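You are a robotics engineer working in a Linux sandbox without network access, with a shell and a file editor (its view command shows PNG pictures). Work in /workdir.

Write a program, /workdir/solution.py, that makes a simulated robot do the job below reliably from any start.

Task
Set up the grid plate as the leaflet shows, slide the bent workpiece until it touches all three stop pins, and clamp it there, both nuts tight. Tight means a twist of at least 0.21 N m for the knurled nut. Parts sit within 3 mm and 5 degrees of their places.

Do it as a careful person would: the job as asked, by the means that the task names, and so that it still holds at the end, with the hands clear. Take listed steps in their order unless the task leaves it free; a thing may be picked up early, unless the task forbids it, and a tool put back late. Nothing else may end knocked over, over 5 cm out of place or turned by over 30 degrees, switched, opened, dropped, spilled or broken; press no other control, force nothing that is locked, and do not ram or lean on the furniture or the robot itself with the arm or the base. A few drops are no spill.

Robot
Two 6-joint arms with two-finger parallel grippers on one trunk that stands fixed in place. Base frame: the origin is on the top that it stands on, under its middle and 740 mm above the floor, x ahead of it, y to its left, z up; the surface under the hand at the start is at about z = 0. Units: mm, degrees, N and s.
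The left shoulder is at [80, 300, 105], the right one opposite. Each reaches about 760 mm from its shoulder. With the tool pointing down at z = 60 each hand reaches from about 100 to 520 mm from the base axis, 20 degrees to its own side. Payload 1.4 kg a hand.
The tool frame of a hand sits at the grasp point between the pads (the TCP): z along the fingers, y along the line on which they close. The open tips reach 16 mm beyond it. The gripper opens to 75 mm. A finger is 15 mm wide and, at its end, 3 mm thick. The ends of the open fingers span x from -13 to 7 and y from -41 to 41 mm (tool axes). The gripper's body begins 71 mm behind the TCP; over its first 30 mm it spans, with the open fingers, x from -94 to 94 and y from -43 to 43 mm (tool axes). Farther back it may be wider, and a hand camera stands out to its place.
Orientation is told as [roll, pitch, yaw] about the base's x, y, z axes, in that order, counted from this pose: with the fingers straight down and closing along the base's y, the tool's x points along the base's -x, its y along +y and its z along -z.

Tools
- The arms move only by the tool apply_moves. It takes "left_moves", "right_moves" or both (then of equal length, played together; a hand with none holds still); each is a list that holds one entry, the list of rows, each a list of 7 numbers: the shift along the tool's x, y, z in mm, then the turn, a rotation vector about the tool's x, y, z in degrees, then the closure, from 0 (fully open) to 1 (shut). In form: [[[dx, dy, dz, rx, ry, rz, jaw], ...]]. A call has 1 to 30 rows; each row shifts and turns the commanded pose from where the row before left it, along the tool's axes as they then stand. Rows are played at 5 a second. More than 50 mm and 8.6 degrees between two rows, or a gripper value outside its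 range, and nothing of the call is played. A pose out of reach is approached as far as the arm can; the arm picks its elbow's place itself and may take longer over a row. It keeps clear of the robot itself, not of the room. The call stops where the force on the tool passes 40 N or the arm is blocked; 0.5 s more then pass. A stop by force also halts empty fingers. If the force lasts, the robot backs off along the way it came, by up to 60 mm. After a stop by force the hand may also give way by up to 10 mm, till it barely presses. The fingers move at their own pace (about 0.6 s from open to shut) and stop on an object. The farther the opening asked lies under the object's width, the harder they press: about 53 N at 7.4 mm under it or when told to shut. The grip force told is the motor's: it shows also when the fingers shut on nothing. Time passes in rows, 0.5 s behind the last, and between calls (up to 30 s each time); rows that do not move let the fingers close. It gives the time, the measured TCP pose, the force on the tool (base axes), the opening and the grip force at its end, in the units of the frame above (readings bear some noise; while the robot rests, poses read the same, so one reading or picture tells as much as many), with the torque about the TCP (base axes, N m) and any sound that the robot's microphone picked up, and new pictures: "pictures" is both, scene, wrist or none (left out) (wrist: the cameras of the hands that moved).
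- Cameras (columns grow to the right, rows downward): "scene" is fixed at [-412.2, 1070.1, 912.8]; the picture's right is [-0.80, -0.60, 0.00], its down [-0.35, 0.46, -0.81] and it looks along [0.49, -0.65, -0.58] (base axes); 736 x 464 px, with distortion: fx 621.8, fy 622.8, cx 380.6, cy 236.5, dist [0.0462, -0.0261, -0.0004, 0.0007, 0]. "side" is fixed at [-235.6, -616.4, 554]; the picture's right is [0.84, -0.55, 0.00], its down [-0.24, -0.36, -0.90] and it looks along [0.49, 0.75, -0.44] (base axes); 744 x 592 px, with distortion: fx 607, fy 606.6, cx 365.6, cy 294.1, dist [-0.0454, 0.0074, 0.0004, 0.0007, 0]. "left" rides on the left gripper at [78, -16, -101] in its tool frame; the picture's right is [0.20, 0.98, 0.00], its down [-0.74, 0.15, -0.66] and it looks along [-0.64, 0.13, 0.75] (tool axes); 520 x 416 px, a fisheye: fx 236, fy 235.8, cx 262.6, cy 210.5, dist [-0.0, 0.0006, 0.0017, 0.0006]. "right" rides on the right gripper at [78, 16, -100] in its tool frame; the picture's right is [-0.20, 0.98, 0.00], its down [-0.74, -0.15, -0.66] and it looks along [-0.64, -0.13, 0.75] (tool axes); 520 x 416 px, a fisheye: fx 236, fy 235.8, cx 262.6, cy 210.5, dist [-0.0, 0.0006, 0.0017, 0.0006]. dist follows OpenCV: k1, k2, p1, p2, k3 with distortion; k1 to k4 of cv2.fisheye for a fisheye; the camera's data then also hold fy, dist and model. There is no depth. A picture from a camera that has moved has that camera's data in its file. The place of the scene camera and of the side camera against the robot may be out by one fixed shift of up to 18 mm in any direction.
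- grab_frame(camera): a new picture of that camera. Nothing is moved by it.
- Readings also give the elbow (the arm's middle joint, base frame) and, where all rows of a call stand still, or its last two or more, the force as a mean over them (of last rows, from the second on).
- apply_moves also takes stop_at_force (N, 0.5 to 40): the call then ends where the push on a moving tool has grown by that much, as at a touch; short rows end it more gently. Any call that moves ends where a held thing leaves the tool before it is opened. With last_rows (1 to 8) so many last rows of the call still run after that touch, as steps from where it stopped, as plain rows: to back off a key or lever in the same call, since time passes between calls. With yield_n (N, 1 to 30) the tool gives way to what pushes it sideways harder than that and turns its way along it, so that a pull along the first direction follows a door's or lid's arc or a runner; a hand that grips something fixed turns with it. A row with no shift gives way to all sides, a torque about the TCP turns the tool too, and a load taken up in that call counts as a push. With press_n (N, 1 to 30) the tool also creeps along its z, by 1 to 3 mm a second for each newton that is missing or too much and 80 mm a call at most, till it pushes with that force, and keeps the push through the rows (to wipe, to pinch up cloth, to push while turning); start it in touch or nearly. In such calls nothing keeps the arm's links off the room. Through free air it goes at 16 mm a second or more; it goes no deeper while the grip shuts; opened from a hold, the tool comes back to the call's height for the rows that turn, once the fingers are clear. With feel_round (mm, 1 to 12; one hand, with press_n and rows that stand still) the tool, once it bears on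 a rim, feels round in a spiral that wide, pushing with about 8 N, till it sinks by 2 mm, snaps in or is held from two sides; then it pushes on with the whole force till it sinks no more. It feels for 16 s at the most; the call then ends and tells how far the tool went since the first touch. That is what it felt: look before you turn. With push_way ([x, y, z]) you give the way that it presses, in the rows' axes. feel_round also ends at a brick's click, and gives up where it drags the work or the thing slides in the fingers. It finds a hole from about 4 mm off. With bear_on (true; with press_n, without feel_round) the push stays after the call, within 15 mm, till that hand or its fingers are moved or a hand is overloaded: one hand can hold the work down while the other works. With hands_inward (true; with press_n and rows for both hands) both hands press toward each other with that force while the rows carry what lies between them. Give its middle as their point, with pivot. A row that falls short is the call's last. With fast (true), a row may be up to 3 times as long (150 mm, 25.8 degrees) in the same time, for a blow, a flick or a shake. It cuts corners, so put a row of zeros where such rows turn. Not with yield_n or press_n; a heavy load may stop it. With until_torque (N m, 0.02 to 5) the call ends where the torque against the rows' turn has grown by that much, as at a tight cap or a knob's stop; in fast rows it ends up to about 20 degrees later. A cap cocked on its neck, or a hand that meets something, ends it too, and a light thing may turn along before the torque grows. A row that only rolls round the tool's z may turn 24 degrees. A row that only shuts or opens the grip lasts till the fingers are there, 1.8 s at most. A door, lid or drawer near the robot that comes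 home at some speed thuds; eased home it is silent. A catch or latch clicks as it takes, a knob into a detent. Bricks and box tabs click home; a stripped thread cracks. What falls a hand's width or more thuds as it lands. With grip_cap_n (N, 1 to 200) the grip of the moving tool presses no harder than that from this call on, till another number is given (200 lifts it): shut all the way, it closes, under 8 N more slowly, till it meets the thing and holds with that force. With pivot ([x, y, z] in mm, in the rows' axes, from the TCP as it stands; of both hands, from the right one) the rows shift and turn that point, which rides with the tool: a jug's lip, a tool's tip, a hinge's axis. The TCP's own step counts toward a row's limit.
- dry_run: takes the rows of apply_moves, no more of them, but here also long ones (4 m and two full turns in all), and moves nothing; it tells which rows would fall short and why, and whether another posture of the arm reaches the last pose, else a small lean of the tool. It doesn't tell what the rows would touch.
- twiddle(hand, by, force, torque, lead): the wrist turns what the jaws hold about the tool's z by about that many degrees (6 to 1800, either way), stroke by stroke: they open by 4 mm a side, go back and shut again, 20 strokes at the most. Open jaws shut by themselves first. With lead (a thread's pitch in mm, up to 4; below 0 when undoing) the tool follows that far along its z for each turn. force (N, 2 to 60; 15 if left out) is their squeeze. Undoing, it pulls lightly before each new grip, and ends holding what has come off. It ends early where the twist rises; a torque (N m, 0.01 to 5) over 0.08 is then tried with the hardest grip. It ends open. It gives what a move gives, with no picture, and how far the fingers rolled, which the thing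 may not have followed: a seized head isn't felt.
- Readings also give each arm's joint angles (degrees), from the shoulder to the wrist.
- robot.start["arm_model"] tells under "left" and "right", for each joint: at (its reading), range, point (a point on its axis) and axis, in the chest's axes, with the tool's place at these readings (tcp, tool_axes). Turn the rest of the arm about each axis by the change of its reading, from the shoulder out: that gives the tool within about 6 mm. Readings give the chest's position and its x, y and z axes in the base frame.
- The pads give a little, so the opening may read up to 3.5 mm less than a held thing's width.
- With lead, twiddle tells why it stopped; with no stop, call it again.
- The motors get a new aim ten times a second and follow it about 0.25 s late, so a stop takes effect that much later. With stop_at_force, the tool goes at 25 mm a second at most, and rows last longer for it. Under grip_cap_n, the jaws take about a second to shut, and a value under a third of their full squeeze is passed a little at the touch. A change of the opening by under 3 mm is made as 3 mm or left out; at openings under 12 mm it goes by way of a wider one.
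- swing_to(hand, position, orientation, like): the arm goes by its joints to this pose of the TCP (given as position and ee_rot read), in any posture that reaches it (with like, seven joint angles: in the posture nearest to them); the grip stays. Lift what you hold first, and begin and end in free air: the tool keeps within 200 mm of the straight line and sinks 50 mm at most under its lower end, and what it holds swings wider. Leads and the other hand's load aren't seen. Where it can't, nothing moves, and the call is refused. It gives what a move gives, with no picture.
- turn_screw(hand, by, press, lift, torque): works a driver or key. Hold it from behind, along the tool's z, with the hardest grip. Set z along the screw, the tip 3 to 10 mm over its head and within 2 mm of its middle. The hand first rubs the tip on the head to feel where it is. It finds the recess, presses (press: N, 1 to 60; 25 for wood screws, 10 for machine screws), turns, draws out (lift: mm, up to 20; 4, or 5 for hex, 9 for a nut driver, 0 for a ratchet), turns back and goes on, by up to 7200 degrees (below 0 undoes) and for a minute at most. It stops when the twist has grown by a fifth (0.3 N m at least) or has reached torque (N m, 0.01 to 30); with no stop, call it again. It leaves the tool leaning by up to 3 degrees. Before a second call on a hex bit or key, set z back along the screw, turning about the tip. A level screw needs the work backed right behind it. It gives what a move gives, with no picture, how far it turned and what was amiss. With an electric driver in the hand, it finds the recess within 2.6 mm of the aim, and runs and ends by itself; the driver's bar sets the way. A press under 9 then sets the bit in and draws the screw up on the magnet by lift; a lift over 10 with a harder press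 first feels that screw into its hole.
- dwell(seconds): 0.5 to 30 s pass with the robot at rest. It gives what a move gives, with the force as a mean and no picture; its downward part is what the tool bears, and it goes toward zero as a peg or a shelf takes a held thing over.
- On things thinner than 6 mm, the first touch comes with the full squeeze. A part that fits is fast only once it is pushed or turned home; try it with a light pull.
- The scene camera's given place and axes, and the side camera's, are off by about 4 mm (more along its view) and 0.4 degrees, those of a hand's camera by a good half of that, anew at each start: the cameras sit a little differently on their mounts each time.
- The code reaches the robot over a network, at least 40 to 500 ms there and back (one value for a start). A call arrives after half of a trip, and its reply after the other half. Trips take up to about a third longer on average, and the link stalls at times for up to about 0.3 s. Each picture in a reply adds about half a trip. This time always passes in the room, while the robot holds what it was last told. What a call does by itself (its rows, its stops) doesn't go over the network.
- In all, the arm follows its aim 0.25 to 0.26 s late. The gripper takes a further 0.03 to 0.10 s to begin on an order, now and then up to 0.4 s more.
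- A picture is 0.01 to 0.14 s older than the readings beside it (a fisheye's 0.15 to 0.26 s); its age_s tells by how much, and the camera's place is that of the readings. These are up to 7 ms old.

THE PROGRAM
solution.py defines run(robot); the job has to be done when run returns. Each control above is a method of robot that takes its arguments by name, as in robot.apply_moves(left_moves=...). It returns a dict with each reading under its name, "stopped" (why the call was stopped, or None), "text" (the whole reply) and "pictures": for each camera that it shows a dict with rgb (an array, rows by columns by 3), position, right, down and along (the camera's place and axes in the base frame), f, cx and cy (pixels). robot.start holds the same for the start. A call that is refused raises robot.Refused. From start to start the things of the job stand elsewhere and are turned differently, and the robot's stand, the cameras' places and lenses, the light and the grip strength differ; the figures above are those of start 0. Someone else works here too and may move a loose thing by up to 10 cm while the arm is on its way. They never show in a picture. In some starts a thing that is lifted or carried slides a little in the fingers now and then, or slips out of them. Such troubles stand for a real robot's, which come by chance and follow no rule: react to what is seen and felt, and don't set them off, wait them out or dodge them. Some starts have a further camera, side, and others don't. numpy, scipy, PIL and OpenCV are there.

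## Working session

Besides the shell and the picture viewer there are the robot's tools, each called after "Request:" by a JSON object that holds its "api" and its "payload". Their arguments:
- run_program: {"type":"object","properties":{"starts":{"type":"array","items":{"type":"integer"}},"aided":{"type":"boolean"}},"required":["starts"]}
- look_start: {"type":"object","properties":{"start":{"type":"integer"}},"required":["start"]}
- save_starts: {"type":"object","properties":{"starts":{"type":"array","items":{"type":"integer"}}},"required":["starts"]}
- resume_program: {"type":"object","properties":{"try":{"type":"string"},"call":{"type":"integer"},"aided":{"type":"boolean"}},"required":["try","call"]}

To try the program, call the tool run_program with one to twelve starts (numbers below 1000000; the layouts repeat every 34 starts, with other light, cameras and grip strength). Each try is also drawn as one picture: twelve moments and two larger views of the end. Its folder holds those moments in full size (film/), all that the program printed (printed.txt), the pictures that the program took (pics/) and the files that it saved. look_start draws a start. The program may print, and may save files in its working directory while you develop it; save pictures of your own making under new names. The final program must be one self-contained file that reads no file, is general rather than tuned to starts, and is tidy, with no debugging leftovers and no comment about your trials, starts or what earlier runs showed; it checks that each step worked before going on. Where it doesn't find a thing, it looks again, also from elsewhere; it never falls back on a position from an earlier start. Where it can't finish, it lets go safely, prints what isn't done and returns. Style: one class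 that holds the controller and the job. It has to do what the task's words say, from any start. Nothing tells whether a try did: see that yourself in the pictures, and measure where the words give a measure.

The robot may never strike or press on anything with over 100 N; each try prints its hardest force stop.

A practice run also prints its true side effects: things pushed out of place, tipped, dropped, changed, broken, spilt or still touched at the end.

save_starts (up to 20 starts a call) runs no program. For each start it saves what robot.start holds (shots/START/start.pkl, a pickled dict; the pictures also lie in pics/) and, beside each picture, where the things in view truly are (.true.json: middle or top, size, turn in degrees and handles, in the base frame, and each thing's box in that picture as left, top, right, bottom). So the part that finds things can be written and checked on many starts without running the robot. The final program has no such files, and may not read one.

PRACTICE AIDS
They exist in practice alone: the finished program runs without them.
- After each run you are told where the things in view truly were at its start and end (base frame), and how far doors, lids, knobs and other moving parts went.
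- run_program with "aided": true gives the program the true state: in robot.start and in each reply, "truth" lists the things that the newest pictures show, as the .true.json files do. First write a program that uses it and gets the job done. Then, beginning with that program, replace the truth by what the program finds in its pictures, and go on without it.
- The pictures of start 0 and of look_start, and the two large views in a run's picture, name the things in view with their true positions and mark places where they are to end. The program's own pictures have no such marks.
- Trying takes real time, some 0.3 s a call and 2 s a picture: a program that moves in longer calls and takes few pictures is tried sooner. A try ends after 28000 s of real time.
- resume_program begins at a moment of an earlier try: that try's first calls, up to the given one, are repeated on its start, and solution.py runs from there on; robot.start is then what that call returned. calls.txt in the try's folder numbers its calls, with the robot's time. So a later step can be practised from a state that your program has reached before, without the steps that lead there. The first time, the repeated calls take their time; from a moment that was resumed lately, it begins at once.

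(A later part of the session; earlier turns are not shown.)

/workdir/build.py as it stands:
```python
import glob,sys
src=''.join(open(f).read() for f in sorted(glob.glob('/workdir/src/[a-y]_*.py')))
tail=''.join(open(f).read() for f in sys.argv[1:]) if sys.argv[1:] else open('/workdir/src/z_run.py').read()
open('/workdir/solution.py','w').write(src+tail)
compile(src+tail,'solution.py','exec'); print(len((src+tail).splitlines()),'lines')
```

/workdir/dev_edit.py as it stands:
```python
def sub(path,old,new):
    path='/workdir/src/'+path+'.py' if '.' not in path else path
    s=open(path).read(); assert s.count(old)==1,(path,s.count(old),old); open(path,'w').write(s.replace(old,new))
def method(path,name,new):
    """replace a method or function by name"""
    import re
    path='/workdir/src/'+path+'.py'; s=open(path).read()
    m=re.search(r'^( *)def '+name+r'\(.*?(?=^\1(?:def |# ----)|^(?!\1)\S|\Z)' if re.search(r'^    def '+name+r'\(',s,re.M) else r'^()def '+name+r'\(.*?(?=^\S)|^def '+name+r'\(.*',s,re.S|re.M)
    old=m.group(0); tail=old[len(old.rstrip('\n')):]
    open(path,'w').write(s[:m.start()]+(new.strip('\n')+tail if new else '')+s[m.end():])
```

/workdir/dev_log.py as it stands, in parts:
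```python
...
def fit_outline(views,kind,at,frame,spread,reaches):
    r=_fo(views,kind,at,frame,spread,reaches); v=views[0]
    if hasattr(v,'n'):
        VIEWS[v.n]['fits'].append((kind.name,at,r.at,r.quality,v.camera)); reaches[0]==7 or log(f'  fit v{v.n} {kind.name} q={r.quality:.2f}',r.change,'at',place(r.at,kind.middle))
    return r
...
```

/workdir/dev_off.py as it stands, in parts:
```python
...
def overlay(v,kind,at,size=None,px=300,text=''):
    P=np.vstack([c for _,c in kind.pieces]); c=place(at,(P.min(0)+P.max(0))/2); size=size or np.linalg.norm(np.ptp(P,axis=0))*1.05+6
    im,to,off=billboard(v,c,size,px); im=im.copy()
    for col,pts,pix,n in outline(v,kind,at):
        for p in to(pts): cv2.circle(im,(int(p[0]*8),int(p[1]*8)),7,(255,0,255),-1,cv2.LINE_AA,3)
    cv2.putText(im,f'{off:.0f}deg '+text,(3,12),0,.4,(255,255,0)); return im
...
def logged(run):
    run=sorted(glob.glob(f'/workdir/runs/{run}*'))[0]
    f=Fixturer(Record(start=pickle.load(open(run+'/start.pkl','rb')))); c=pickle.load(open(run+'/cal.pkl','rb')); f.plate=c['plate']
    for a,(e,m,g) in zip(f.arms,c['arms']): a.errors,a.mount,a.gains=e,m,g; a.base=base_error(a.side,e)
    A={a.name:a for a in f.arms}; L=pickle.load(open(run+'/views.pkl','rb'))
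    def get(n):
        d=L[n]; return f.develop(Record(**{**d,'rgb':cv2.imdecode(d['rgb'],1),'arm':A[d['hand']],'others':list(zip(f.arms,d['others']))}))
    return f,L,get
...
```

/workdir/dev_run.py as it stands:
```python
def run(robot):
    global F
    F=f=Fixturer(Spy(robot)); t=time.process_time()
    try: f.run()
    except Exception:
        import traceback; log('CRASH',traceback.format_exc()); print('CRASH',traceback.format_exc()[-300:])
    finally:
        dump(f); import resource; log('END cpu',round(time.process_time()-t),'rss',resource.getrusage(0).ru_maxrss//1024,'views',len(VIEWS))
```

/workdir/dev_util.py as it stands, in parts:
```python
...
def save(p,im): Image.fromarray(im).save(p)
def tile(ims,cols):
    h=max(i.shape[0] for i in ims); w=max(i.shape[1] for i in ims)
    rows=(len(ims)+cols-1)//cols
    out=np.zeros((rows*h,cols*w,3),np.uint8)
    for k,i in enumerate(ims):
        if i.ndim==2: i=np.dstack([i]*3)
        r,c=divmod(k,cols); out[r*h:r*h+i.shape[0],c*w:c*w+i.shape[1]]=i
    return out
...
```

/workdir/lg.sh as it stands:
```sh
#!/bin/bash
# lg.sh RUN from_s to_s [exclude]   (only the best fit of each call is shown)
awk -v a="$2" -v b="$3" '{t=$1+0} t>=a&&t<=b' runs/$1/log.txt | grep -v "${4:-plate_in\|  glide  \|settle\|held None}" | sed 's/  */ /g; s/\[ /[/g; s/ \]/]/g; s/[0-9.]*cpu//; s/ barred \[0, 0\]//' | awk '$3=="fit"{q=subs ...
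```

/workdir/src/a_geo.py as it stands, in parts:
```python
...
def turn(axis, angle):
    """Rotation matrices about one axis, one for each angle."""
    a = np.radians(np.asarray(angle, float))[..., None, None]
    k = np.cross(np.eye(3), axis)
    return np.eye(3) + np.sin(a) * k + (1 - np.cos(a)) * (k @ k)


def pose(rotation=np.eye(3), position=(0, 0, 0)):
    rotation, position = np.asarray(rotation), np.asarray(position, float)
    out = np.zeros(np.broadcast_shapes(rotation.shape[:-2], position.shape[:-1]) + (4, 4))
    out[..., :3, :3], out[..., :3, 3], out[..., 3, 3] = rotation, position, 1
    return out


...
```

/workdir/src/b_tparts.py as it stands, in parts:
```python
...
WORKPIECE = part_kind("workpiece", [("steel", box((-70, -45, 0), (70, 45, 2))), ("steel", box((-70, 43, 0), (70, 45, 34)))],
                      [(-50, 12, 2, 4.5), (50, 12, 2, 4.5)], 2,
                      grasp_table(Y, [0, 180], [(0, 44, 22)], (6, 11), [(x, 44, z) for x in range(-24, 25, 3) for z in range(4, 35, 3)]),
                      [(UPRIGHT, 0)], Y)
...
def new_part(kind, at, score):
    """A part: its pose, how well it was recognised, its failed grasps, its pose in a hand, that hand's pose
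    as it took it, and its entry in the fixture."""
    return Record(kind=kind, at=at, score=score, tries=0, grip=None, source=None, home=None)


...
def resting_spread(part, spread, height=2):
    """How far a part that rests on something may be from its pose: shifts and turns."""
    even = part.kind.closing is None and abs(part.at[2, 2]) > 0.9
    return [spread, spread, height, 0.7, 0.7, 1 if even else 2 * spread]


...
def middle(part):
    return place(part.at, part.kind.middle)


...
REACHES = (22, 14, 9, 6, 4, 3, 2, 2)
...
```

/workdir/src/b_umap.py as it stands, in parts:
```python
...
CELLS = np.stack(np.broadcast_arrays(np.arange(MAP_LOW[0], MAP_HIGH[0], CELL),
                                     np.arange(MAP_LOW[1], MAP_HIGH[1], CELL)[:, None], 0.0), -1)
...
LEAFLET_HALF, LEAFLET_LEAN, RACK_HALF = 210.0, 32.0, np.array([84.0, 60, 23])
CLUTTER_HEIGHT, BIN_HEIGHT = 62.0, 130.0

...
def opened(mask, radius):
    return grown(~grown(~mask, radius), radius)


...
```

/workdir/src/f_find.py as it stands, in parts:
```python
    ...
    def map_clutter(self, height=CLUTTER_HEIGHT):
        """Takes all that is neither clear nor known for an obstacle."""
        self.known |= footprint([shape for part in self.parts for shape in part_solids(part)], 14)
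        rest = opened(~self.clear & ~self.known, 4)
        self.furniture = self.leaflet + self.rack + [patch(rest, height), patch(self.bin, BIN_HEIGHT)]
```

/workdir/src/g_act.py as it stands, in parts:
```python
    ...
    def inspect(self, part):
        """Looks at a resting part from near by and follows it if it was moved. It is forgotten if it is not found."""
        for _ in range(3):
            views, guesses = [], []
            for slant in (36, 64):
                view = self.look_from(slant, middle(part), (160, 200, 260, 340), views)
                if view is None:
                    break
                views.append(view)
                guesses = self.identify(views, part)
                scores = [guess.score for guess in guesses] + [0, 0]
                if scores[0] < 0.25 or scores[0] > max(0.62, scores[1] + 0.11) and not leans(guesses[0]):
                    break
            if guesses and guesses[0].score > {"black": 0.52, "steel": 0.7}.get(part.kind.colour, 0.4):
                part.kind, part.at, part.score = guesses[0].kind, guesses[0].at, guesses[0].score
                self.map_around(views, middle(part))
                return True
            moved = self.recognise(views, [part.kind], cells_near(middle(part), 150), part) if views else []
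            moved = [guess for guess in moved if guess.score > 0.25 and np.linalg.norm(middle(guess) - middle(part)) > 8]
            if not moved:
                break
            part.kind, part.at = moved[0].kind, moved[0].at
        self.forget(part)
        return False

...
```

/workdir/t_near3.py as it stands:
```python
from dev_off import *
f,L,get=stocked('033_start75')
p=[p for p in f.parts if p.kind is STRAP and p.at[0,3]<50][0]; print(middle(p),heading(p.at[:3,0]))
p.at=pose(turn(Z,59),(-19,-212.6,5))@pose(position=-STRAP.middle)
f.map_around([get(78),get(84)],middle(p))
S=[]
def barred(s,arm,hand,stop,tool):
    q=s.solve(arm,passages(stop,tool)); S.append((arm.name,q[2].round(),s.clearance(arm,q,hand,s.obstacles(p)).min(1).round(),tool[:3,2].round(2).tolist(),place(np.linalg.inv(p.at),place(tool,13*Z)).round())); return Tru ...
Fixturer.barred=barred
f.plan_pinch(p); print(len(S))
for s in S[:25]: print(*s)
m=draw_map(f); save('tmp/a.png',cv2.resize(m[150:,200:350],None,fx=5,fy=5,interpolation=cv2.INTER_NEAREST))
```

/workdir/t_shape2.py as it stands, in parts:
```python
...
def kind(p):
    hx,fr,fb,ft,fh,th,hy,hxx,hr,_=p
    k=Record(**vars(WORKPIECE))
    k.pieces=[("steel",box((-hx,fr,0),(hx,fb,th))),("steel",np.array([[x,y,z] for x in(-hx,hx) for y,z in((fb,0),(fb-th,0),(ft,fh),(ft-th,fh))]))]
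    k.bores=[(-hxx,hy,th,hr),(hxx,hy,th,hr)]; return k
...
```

View /workdir/tmp/a.png

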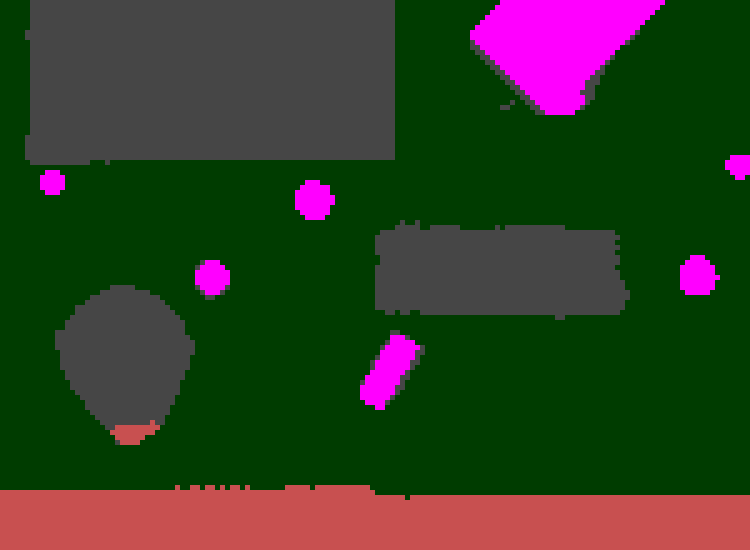

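```bash
cd /workdir && cat > tmp/e21.py <<'E'
from dev_edit import *
sub('f_find','''        """Takes all that is neither clear nor known for an obstacle."""''','''        """Takes all that is neither clear nor known for an obstacle, but for the open floor behind the robot."""''')
sub('f_find','rest = opened(~self.clear & ~self.known, 4)','rest = opened(~self.clear & ~self.known & (self.ground | (CELLS[..., 0] > BEHIND)), 4)')
sub('b_umap','CLUTTER_HEIGHT, BIN_HEIGHT = 62.0, 130.0','CLUTTER_HEIGHT, BIN_HEIGHT, BEHIND = 62.0, 130.0, -90.0')
E
PYTHONPATH=. python tmp/e21.py; python t_near3.py | head -12; python - <<'E'
import sys; sys.path.insert(0,'/workdir')
from dev_util import *
import cv2,os
ims=[]
for s in (2,11,22,24,1,15):
    im=cv2.imread(f'/workdir/shots/{s}/pics/000_scene.png')[...,::-1]; ims.append(cv2.resize(im,(520,340)))
save('/workdir/tmp/a.png',tile(ims,3))
E
```

```text
[ -22.09 -216.74    4.93] 59.99999999999999
120
right [135.  11.  40. -24.  -2.   5.] [ 2. 65. 25.] [0.36, -0.3, -0.88] [ 0. 17.  6.]
right [134.   4.  44. -27.  -2.   6.] [ 1. 69. 16.] [0.29, -0.24, -0.93] [ 0. 17.  6.]
right [135.  17.  37. -21.  -2.   5.] [ 1. 61. 31.] [0.43, -0.36, -0.83] [ 0. 17.  6.]
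right [129.   5.  44. -27.   0.   1.] [ 1. 60. 18.] [0.24, -0.29, -0.93] [ 0. 17.  6.]
right [129.  11.  40. -24.   0.   1.] [ 1. 50. 21.] [0.3, -0.36, -0.88] [ 0. 17.  6.]
right [135.   8.  40. -26.  -1.   5.] [ 2. 61. 31.] [0.29, -0.24, -0.93] [ 0. 35.  6.]
right [136.  14.  36. -23.  -1.   4.] [ 1. 57. 38.] [0.36, -0.3, -0.88] [ 0. 35.  6.]
right [135.   1.  44. -30.  -1.   5.] [ 1. 65. 19.] [0.21, -0.18, -0.96] [ 0. 35.  5.]
right [130.  18.  37. -21.   0.   1.] [ 1. 40. 21.] [0.36, -0.43, -0.83] [ 0. 17.  6.]
right [140.  10.  41. -24.  -4.   9.] [ 1. 83. 23.] [0.41, -0.23, -0.88] [-0. 17.  6.]
```

View /workdir/tmp/a.png

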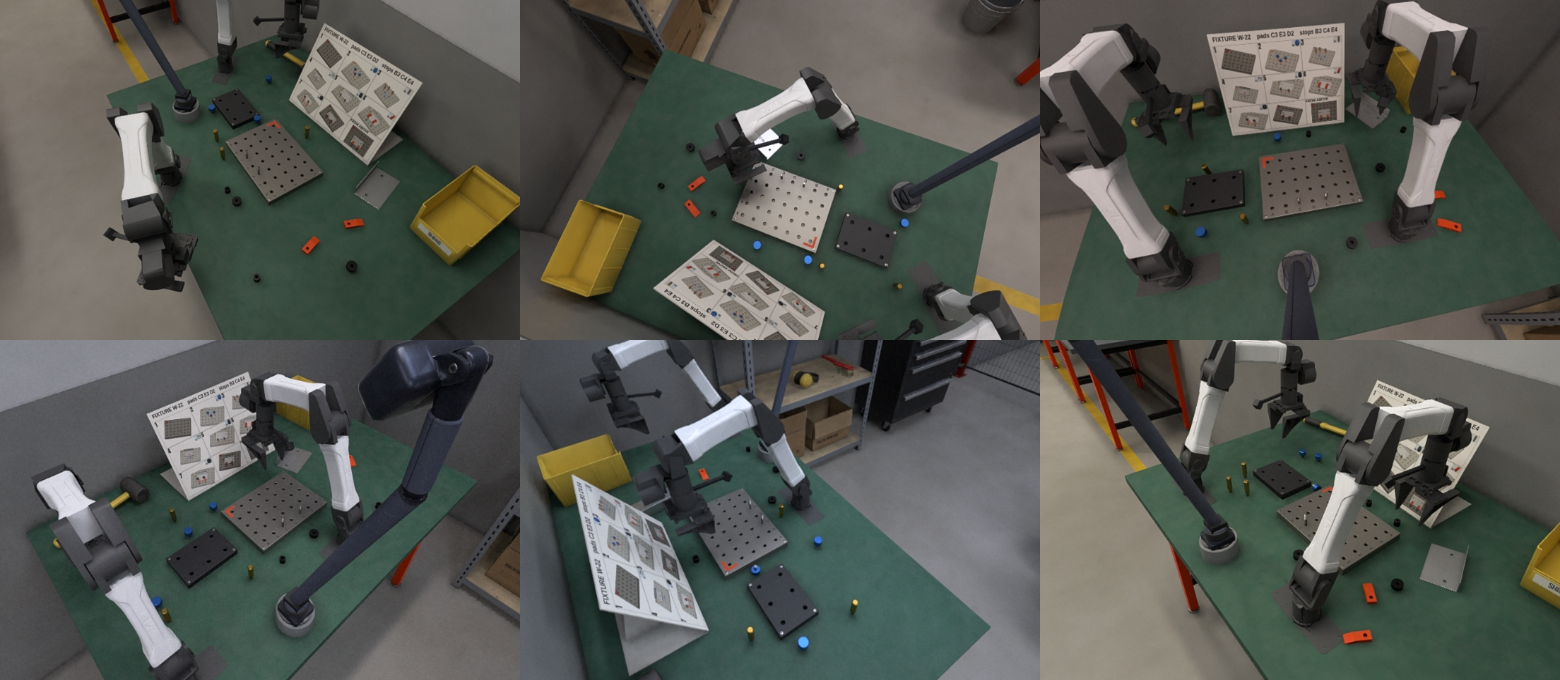

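```bash
cd /workdir && W=230 ./lg.sh 033_start75 181 365 | grep -v "fit v" | head -40;  W=230 ./lg.sh 033_start75 560 615 | head -40
```

```text
181s #69 offset 24 [0.3 0.1 0.5 0.2 -0.1 -0.]
181s #69 sits pad
181s #69 === installed pad C3
192s #72 identify [25] pad 0.74 [56.1 -70.4 21.5] t0 y0 | pad 0.72 [60.4 -66.6 12.8] t90 y-143 
199s #74 identify [25, 26] pad 0.61 [56.1 -70.4 21.5] t0 y0 | pad 0.59 [57. -69.7 19.4] t68 y-162 
199s #75 plan pad right cost 7.8 stop None [56.1 -70.3 0.] axis [-0. -0. 1.] toolz [-0.1 -0. -1.] q [75. 3. 36. -34. 7. -59.] skew 0 
215s #77 grasp False w 41.9 False
224s #80 identify [28] pad 0.75 [408. 242.1 7.5] t180 y-180 | pad 0.66 [404.1 239.1 12.8] t90 y-140 
230s #82 identify [28, 29] pad 0.76 [408. 242.1 7.5] t180 y-180 | pad 0.54 [403.9 239.2 12.8] t90 y-136 
230s #82 plan pad left cost 20.4 stop None [408. 242.1 29.] axis [0. 0. -1.] toolz [-0.2 -0.6 -0.8] q [12. 39. 3. -22. -32. 57.] skew 0 
244s #87 grasp True w 24.6 [11.4 -0. -3.9]
245s #88 plan pad held left cost 13.4 stop None [198.5 480. 12.8] axis [1. 0. 0.] toolz [0.8 0. -0.6] q [79. -16. 60. -58. -50. -73.] skew 0 
257s #94 put None grip [11.7 -0.1 -5.5]
263s #98 identify [32] pad 0.76 [219. 475.9 12.8] t90 y-167 | pad 0.61 [218.3 475.9 12.8] t90 y-157 
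263s #98 plan pad left cost 9.7 stop None [197.5 475.8 12.8] axis [1. 0. -0.] toolz [-0.6 -0. -0.8] q [31. 35. 10. -11. 19. -25.] skew 0 
273s #104 grasp True w 24.6 [17.8 0. 27.2]
275s #105 plan pad held left cost 2.4 stop E3 [258.5 -110.8 8.] axis [0. 0. 1.] toolz [0.2 -0.8 -0.6] q [-62. 11. 36. -98. -11. -8.] skew 0 
332s #148 SEAT FAILED pad 10 lean 53 (0.2,0.2>-2.1) (-1.1,1.0>-2.6) (-0.3,-0.9>-1.9) (1.8,1.9>-1.5) (-3.6,-0.4>-5.2) (3.5,-1.2>-0.4) (-0.8,1.9>-0.8) (-3.7,-3.1>-1.6) (6.1,1.1>-0.6) (-5.5,0.8>-3.8)
332s #148 PUT FAILED E3 grip [17.8 -0. 27.]
332s #148 plan pad held left cost 3.2 stop E3 [258.5 -110.8 8.] axis [0. 0. 1.] toolz [0.8 -0.2 -0.6] q [-78. 22. 17. -69. 44. 51.] skew 0 
353s #163 SEAT pad 3 lean 53 (0.2,-0.1>-2.2) (-1.6,1.2>-4.9) (-0.0,-2.7>-8.8)
353s #163 put E3 grip [18.1 -0.1 26.7]
357s #166 offset 36 [0.4 -0.7 0.5 -0.6 -0. -0.]
357s #166 sits pad
357s #166 === installed pad E3
562s #271 fit v56 pin q=0.87 [0.1 -0.3 -0. -0.7 -0.4 0. -0.2] at [299.4 -111.5 44.]
562s #271 offset 56 [0.8 0.4 -0. 0.4 -0.7 0.]
562s #271 sits pin
562s #271 === installed pin E4
566s #273 identify [57] workpiece 0.67 [273.2 -359.7 2.6] t2 y135 | workpiece 0.54 [272. -349.6 1.] t0 y-45 
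566s #273 recognise [57] workpiece 0.53 [266.3 -360. 1.] t0 y135 
566s #273 INSPECT FAILED workpiece 0.86 [266.1 -359.1 1.] t0 y135
571s #275 recognise [58] workpiece 0.77 [263.9 -354.1 1.] t0 y135 
574s #277 identify [59] workpiece 0.68 [272.6 -359.6 2.5] t1 y136 | workpiece 0.36 [241.9 -387.1 1.2] t0 y-45 
574s #277 recognise [59] workpiece 0.55 [266.3 -360.1 1.] t0 y135 
574s #277 INSPECT FAILED workpiece 0.77 [263.9 -354.1 1.] t0 y135
583s #279 recognise [58, 60] workpiece 0.82 [264.6 -354.7 1.] t0 y135 
587s #281 identify [61] workpiece 0.98 [263.2 -357.1 1.2] t0 y135 | workpiece 0.50 [251.1 -369.5 1.5] t0 y-45 
587s #282 plan workpiece right cost 4.9 stop None [263.2 -357.1 0.2] axis [0. 0. 1.] toolz [-0. -0. -1.] q [-29. -1. 40. -38. -1. -16.] skew 0 
591s #284 fit v62 workpiece q=0.98 [-0.1 -0.1 -0.7 0.2 0.1 0.1 0.1] at [263.1 -357.2 0.6]
595s #287 grasp True w 1.6 [-1.5 44. 27.2]
598s #288 plan workpiece held right cost 0.2 stop D3 [236.3 -77. 37.] axis [0. 0. 1.] toolz [0. -0. -1.] q [50. 19. 7. -25. 0. 41.] skew 0 
604s #290 fit v63 workpiece q=0.98 [-0.3 0. 0.5 -0.1 -0.2 0.4 0.] at [232.1 -77.7 94.8]
610s #294 put D3 grip [-2.2 44.1 27.6]
614s #297 fit v64 workpiece q=0.98 [-0.4 -1.2 -0.3 -0.8 -0.1 0.3 -0.] at [237.3 -79.3 38.8]
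614s #297 offset 64 [1.2 -0.4 -0.3 0.1 -0.8 0.3]
614s #297 sits workpiece
614s #297 === installed workpiece D3
614s #297 plan workpiece right cost 5.2 stop None [235.9 -78.2 37.] axis [0. 0. 1.] toolz [0. 0. -1.] q [49. 19. 7. -25. 1. 41.] skew 0 
```

```bash
cd /workdir && cat > t_wp2.py <<'E'
from dev_off import *
f,L,get=logged('033_start75'); f.ground[:]=True
ims=[]
for n in (57,59,61):
    v=get(n); p=new_part(WORKPIECE,pose(turn(Z,135),(266.1,-359.1,1))@pose(position=-WORKPIECE.middle),1); f.parts=[p]
    for R in (REACHES,REACHES[-7:],REACHES[-6:],REACHES[-4:]):
        fit=fit_outline([v],WORKPIECE,p.at,pose(position=middle(p)),resting_spread(p,8),R); print(n,R,round(fit.quality,2),fit.change.round(1))
        if R is REACHES: ims.append(overlay(v,WORKPIECE,fit.at,px=400))
save('tmp/a.png',tile(ims,3))
E
python t_wp2.py
```

```text
57 (22, 14, 9, 6, 4, 3, 2, 2) 0.53 [ 5.6 11.5 -5.2 -0.7  0.2  0.4 -0.5]
57 (14, 9, 6, 4, 3, 2, 2) 0.6 [-2.6  1.1  0.2 -0.3 -0.1  0.4 -0.1]
57 (9, 6, 4, 3, 2, 2) 0.6 [-2.6  1.1  0.2 -0.3 -0.1  0.4 -0.1]
57 (4, 3, 2, 2) 0.6 [-2.6  1.1  0.2 -0.3 -0.1  0.4 -0.1]
59 (22, 14, 9, 6, 4, 3, 2, 2) 0.57 [ 4.6 11.5 -8.5 -2.8  1.7  0.2 -0.8]
59 (14, 9, 6, 4, 3, 2, 2) 0.61 [-2.7  1.4  0.1 -0.3 -0.   0.4 -0.1]
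59 (9, 6, 4, 3, 2, 2) 0.62 [-2.7  1.4  0.1 -0.3 -0.   0.4 -0.1]
59 (4, 3, 2, 2) 0.62 [-2.7  1.4  0.1 -0.3 -0.   0.4 -0.1]
61 (22, 14, 9, 6, 4, 3, 2, 2) 0.98 [-2.5  1.8 -0.4 -0.2  0.2  0.2  0.1]
61 (14, 9, 6, 4, 3, 2, 2) 0.98 [-2.5  1.8 -0.4 -0.2  0.2  0.2  0.1]
61 (9, 6, 4, 3, 2, 2) 0.98 [-2.5  1.8 -0.4 -0.2  0.2  0.2  0.1]
61 (4, 3, 2, 2) 0.98 [-2.5  1.8 -0.4 -0.2  0.2  0.2  0.1]
```

View /workdir/tmp/a.png

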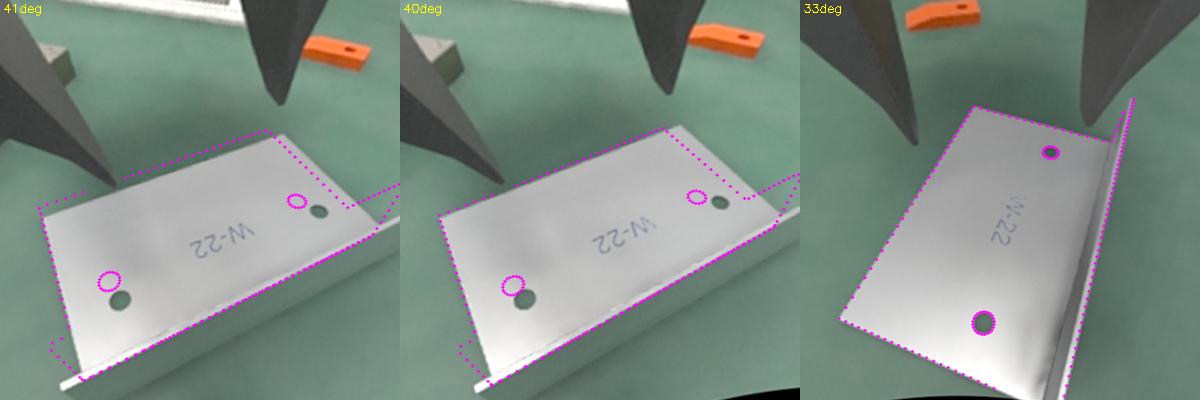

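```bash
cd /workdir && cat > tmp/e22.py <<'E'
from dev_edit import *
sub('g_act','''            views, guesses = [], []
            for slant in (36, 64):''','''            views, guesses, least = [], [], {"black": 0.52, "steel": 0.7}.get(part.kind.colour, 0.4)
            for slant in (12, 36) if part.kind is WORKPIECE else (36, 64):''')
sub('g_act','scores[0] > max(0.62, scores[1] + 0.11) and','scores[0] > max(0.62, least + 0.1, scores[1] + 0.11) and')
sub('g_act','''guesses[0].score > {"black": 0.52, "steel": 0.7}.get(part.kind.colour, 0.4):''','''guesses[0].score > least:''')
E
PYTHONPATH=. python tmp/e22.py; python build.py dev_log.py dev_run.py && python lint.py | grep -v "unused local"
```

```text
2200 lines
2128 lines; longest 147
```

Request:
{"api": "run_program", "payload": {"starts": [109,5,15,16,17,18]}}

```text
start 109: the program ran to its end; ended at 899 s after 486 calls; force stops 0; side effects: none; picture: runs/034_start109/film.png
truly, at the start (base frame, mm): rest pad middle [413.0, 243.0, 15.0], turned 163.0 degrees; rest pad middle [58.0, -68.0, 15.0], turned 149.0 degrees; rest pad middle [348.0, 420.0, 15.0], turned 0.0 degrees; stop pin middle [161.0, 112.0, 28.0], turned -40.0 degrees; stop pin middle [431.0, -71.0, 28.0], turned 74.0 degrees; stop pin middle [429.0, 86.0, 28.0], turned 124.0 degrees; bent steel workpiece middle [264.0, -356.0, 17.0], turned 135.0 degrees; spacer sleeve middle [134.0, 58.0, 9.0], turned 165.0 degrees; clamp strap middle [456.0, -389.0, 5.0], turned -12.0 degrees; spacer sleeve middle [145.0, -492.0, 9.0], turned 159.0 degrees; clamp strap middle [-20.0, -212.0, 5.0], turned 59.0 degrees; knurled nut middle [118.0, -149.0, 9.0], turned -124.0 degrees; knurled nut middle [57.0, -458.0, 9.0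], turned 180.0 degrees; leaflet middle [590.0, -119.0, 133.0], turned -91.0 degrees; rubber mallet middle [630.0, 370.0, 29.0], turned -82.0 degrees; parts bin middle [590.0, -570.0, 63.0], turned -87.0 degrees
truly, at the end (base frame, mm): rest pad middle [220.0, -70.0, 23.0], turned -20.0 degrees; rest pad middle [260.0, -110.0, 23.0], turned 149.0 degrees; stop pin middle [300.0, -110.0, 36.0], turned -84.0 degrees; stop pin middle [260.0, 10.0, 36.0], turned 103.0 degrees; stop pin middle [301.0, -30.0, 36.0], turned 124.0 degrees; bent steel workpiece middle [248.0, -67.0, 54.0], turned -91.0 degrees; spacer sleeve middle [180.0, -29.0, 31.0], turned -65.0 degrees; clamp strap middle [196.0, -111.0, 44.0], turned -91.0 degrees; spacer sleeve middle [180.0, -111.0, 31.0], turned -143.0 degrees; clamp strap middle [197.0, -30.0, 44.0], turned -90.0 degrees; knurled nut middle [180.0, -30.0, 65.0], turned 164.0 degrees; knurled nut middle [57.0, -458.0, 9.0], turned 180.0 degrees
Not done: row 1 steps farther than a row can; nothing moved. Not in place: nut at E1. The workpiece is not clamped.

start 5: the program ran to its end; ended at 1004 s after 485 calls; force stops 0; side effects: none; picture: runs/034_start5/film.png
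truly, at the start (base frame, mm): rest pad middle [432.0, 491.0, 15.0], turned 97.0 degrees; rest pad middle [176.0, 279.0, 15.0], turned 135.0 degrees; rest pad middle [186.0, 214.0, 15.0], turned -79.0 degrees; stop pin middle [465.0, 361.0, 28.0], turned 151.0 degrees; stop pin middle [218.0, 672.0, 28.0], turned 86.0 degrees; stop pin middle [194.0, 459.0, 28.0], turned -22.0 degrees; bent steel workpiece middle [403.0, -67.0, 17.0], turned 36.0 degrees; spacer sleeve middle [124.0, 169.0, 9.0], turned 74.0 degrees; clamp strap middle [488.0, 192.0, 5.0], turned -52.0 degrees; spacer sleeve middle [205.0, -149.0, 9.0], turned 23.0 degrees; clamp strap middle [296.0, 69.0, 5.0], turned -51.0 degrees; knurled nut middle [277.0, -45.0, 9.0], turned 40.0 degrees; knurled nut middle [159.0, -65.0, 9.0], turned -3.0 degrees; leaflet middle [645.0, 311.0, 133.0], turned -91.0 degrees; parts bin middle [640.0, -220.0, 63.0], turned -87.0 degrees
truly, at the end (base frame, mm): rest pad middle [270.0, 280.0, 23.0], turned 66.0 degrees; rest pad middle [310.0, 240.0, 23.0], turned 75.0 degrees; rest pad middle [310.0, 320.0, 23.0], turned -95.0 degrees; stop pin middle [310.0, 361.0, 36.0], turned -147.0 degrees; stop pin middle [350.0, 240.0, 36.0], turned 11.0 degrees; stop pin middle [351.0, 320.0, 36.0], turned -68.0 degrees; bent steel workpiece middle [297.0, 283.0, 54.0], turned -90.0 degrees; spacer sleeve middle [230.0, 320.0, 31.0], turned 73.0 degrees; clamp strap middle [246.0, 240.0, 44.0], turned -90.0 degrees; spacer sleeve middle [230.0, 240.0, 31.0], turned -157.0 degrees; clamp strap middle [246.0, 319.0, 44.0], turned -91.0 degrees; knurled nut middle [230.0, 320.0, 58.0], turned 79.0 degrees; knurled nut middle [230.0, 240.0, 58.0], turned 50.0 degrees
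The workpiece is clamped against its three pins and both nuts are tight.

start 15: the program ran to its end; ended at 1149 s after 502 calls; force stops 0; side effects: none; picture: runs/034_start15/film.png
truly, at the start (base frame, mm): rest pad middle [497.0, 188.0, 15.0], turned -119.0 degrees; rest pad middle [377.0, 55.0, 13.0], turned -2.0 degrees; rest pad middle [469.0, 246.0, 15.0], turned 119.0 degrees; stop pin middle [151.0, 221.0, 28.0], turned 77.0 degrees; stop pin middle [233.0, 265.0, 28.0], turned 19.0 degrees; stop pin middle [186.0, 169.0, 28.0], turned 60.0 degrees; bent steel workpiece middle [429.0, -405.0, 17.0], turned -155.0 degrees; spacer sleeve middle [457.0, -223.0, 9.0], turned 10.0 degrees; clamp strap middle [109.0, -416.0, 5.0], turned 59.0 degrees; spacer sleeve middle [458.0, -107.0, 9.0], turned 67.0 degrees; clamp strap middle [214.0, -349.0, 5.0], turned -34.0 degrees; knurled nut middle [151.0, -151.0, 9.0], turned 90.0 degrees; knurled nut middle [280.0, -377.0, 9.0], turned 111.0 degrees; leaflet middle [625.0, -89.0, 133.0], turned -93.0 degrees; rubber mallet middle [680.0, 320.0, 29.0], turned -82.0 degrees; parts bin middle [640.0, -620.0, 63.0], turned -87.0 degrees
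truly, at the end (base frame, mm): rest pad middle [310.0, -80.0, 23.0], turned -164.0 degrees; rest pad middle [270.0, -120.0, 23.0], turned -19.0 degrees; rest pad middle [310.0, -160.0, 23.0], turned 60.0 degrees; stop pin middle [350.0, -80.0, 36.0], turned -118.0 degrees; stop pin middle [350.0, -160.0, 36.0], turned 49.0 degrees; stop pin middle [310.0, -40.0, 36.0], turned 1.0 degrees; bent steel workpiece middle [297.0, -118.0, 54.0], turned -90.0 degrees; spacer sleeve middle [229.0, -160.0, 31.0], turned 6.0 degrees; clamp strap middle [247.0, -79.0, 44.0], turned -89.0 degrees; spacer sleeve middle [230.0, -80.0, 31.0], turned 50.0 degrees; clamp strap middle [246.0, -160.0, 44.0], turned -90.0 degrees; knurled nut middle [230.0, -80.0, 58.0], turned -53.0 degrees; knurled nut middle [230.0, -160.0, 58.0], turned 106.0 degrees
The workpiece is clamped against its three pins and both nuts are tight.

start 16: the program ran to its end; ended at 1246 s after 614 calls; force stops 0; side effects: none; picture: runs/034_start16/film.png
truly, at the start (base frame, mm): rest pad middle [433.0, 348.0, 15.0], turned 34.0 degrees; rest pad middle [243.0, 462.0, 15.0], turned -15.0 degrees; rest pad middle [371.0, 624.0, 15.0], turned -107.0 degrees; stop pin middle [196.0, 399.0, 28.0], turned 136.0 degrees; stop pin middle [389.0, 411.0, 28.0], turned 82.0 degrees; stop pin middle [197.0, 481.0, 28.0], turned 149.0 degrees; bent steel workpiece middle [416.0, -237.0, 17.0], turned 115.0 degrees; spacer sleeve middle [169.0, 308.0, 9.0], turned -129.0 degrees; clamp strap middle [132.0, -197.0, 5.0], turned -63.0 degrees; spacer sleeve middle [276.0, -65.0, 9.0], turned 87.0 degrees; clamp strap middle [98.0, -68.0, 5.0], turned -156.0 degrees; knurled nut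 middle [377.0, -21.0, 9.0], turned 85.0 degrees; knurled nut middle [127.0, 87.0, 9.0], turned -73.0 degrees; leaflet middle [595.0, 166.0, 133.0], turned -82.0 degrees; parts bin middle [640.0, -320.0, 63.0], turned -87.0 degrees; rubber mallet middle [680.0, 620.0, 29.0], turned -82.0 degrees
truly, at the end (base frame, mm): rest pad middle [310.0, 140.0, 23.0], turned -56.0 degrees; rest pad middle [310.0, 220.0, 23.0], turned -30.0 degrees; rest pad middle [270.0, 180.0, 23.0], turned 123.0 degrees; stop pin middle [351.0, 140.0, 36.0], turned 12.0 degrees; stop pin middle [351.0, 220.0, 36.0], turned 67.0 degrees; stop pin middle [310.0, 261.0, 36.0], turned 11.0 degrees; bent steel workpiece middle [298.0, 183.0, 54.0], turned -90.0 degrees; spacer sleeve middle [229.0, 220.0, 31.0], turned 26.0 degrees; clamp strap middle [246.0, 139.0, 44.0], turned -90.0 degrees; spacer sleeve middle [230.0, 140.0, 31.0], turned 130.0 degrees; clamp strap middle [246.0, 220.0, 44.0], turned -90.0 degrees; knurled nut middle [230.0, 140.0, 58.0], turned 4.0 degrees; knurled nut middle [230.0, 220.0, 58.0], turned -22.0 degrees
The workpiece is clamped against its three pins and both nuts are tight.

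start 17: the program ran to its end; ended at 1290 s after 600 calls; force stops 0; side effects: none; picture: runs/034_start17/film.png
truly, at the start (base frame, mm): rest pad middle [226.0, 222.0, 15.0], turned 56.0 degrees; rest pad middle [128.0, -52.0, 15.0], turned -34.0 degrees; rest pad middle [481.0, 56.0, 15.0], turned 170.0 degrees; stop pin middle [349.0, 172.0, 28.0], turned -70.0 degrees; stop pin middle [166.0, 330.0, 28.0], turned -4.0 degrees; stop pin middle [162.0, 175.0, 28.0], turned 18.0 degrees; bent steel workpiece middle [423.0, -427.0, 17.0], turned -58.0 degrees; spacer sleeve middle [346.0, -270.0, 9.0], turned 106.0 degrees; clamp strap middle [269.0, -356.0, 5.0], turned 31.0 degrees; spacer sleeve middle [450.0, -283.0, 9.0], turned 133.0 degrees; clamp strap middle [118.0, -391.0, 5.0], turned -11.0 degrees; knurled nut middle [230.0, -444.0, 9.0], turned 75.0 degrees; knurled nut middle [494.0, -85.0, 9.0], turned -156.0 degrees; rubber mallet middle [680.0, 420.0, 29.0], turned -82.0 degrees; parts bin middle [640.0, -520.0, 63.0], turned -87.0 degrees; leaflet middle [643.0, 7.0, 133.0], turned -89.0 degrees
truly, at the end (base frame, mm): rest pad middle [310.0, 20.0, 23.0], turned -4.0 degrees; rest pad middle [310.0, -60.0, 23.0], turned -64.0 degrees; rest pad middle [270.0, -20.0, 23.0], turned 140.0 degrees; stop pin middle [350.0, 20.0, 36.0], turned -84.0 degrees; stop pin middle [351.0, -60.0, 36.0], turned -169.0 degrees; stop pin middle [310.0, 60.0, 36.0], turned -56.0 degrees; bent steel workpiece middle [298.0, -17.0, 54.0], turned -90.0 degrees; spacer sleeve middle [230.0, 20.0, 31.0], turned 91.0 degrees; clamp strap middle [246.0, 21.0, 44.0], turned -90.0 degrees; spacer sleeve middle [230.0, -60.0, 31.0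], turned 133.0 degrees; clamp strap middle [246.0, -60.0, 44.0], turned -90.0 degrees; knurled nut middle [230.0, 20.0, 58.0], turned 94.0 degrees; knurled nut middle [230.0, -60.0, 58.0], turned -98.0 degrees
The workpiece is clamped against its three pins and both nuts are tight.

start 18: the program ran to its end; ended at 1307 s after 637 calls; force stops 0; side effects: none; picture: runs/034_start18/film.png
truly, at the start (base frame, mm): rest pad middle [369.0, 305.0, 15.0], turned -43.0 degrees; rest pad middle [404.0, 110.0, 15.0], turned -135.0 degrees; rest pad middle [202.0, 234.0, 15.0], turned 123.0 degrees; stop pin middle [146.0, 178.0, 28.0], turned 156.0 degrees; stop pin middle [112.0, 23.0, 28.0], turned -93.0 degrees; stop pin middle [458.0, -50.0, 28.0], turned 67.0 degrees; bent steel workpiece middle [441.0, -477.0, 17.0], turned 99.0 degrees; spacer sleeve middle [217.0, -517.0, 9.0], turned -104.0 degrees; clamp strap middle [263.0, -454.0, 5.0], turned -134.0 degrees; spacer sleeve middle [286.0, -566.0, 9.0], turned 51.0 degrees; clamp strap middle [373.0, -318.0, 5.0], turned 100.0 degrees; knurled nut middle [153.0, -111.0, 9.0], turned -112.0 degrees; knurled nut middle [179.0, -206.0, 9.0], turned -105.0 degrees; leaflet middle [594.0, -79.0, 133.0], turned -88.0 degrees; rubber mallet middle [680.0, 320.0, 29.0], turned -82.0 degrees; parts bin middle [640.0, -620.0, 63.0], turned -87.0 degrees
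truly, at the end (base frame, mm): rest pad middle [310.0, -80.0, 23.0], turned -13.0 degrees; rest pad middle [270.0, -120.0, 23.0], turned -146.0 degrees; rest pad middle [310.0, -160.0, 23.0], turned 78.0 degrees; stop pin middle [351.0, -160.0, 36.0], turned 48.0 degrees; stop pin middle [351.0, -80.0, 36.0], turned -139.0 degrees; stop pin middle [310.0, -40.0, 36.0], turned 99.0 degrees; bent steel workpiece middle [298.0, -118.0, 54.0], turned -90.0 degrees; spacer sleeve middle [230.0, -81.0, 31.0], turned -44.0 degrees; clamp strap middle [247.0, -81.0, 44.0], turned -91.0 degrees; spacer sleeve middle [231.0, -160.0, 31.0], turned 95.0 degrees; knurled nut middle [230.0, -80.0, 58.0], turned 165.0 degrees; knurled nut middle [230.0, -160.0, 58.0], turned 86.0 degrees
The workpiece is clamped against its three pins and both nuts are tight.
```

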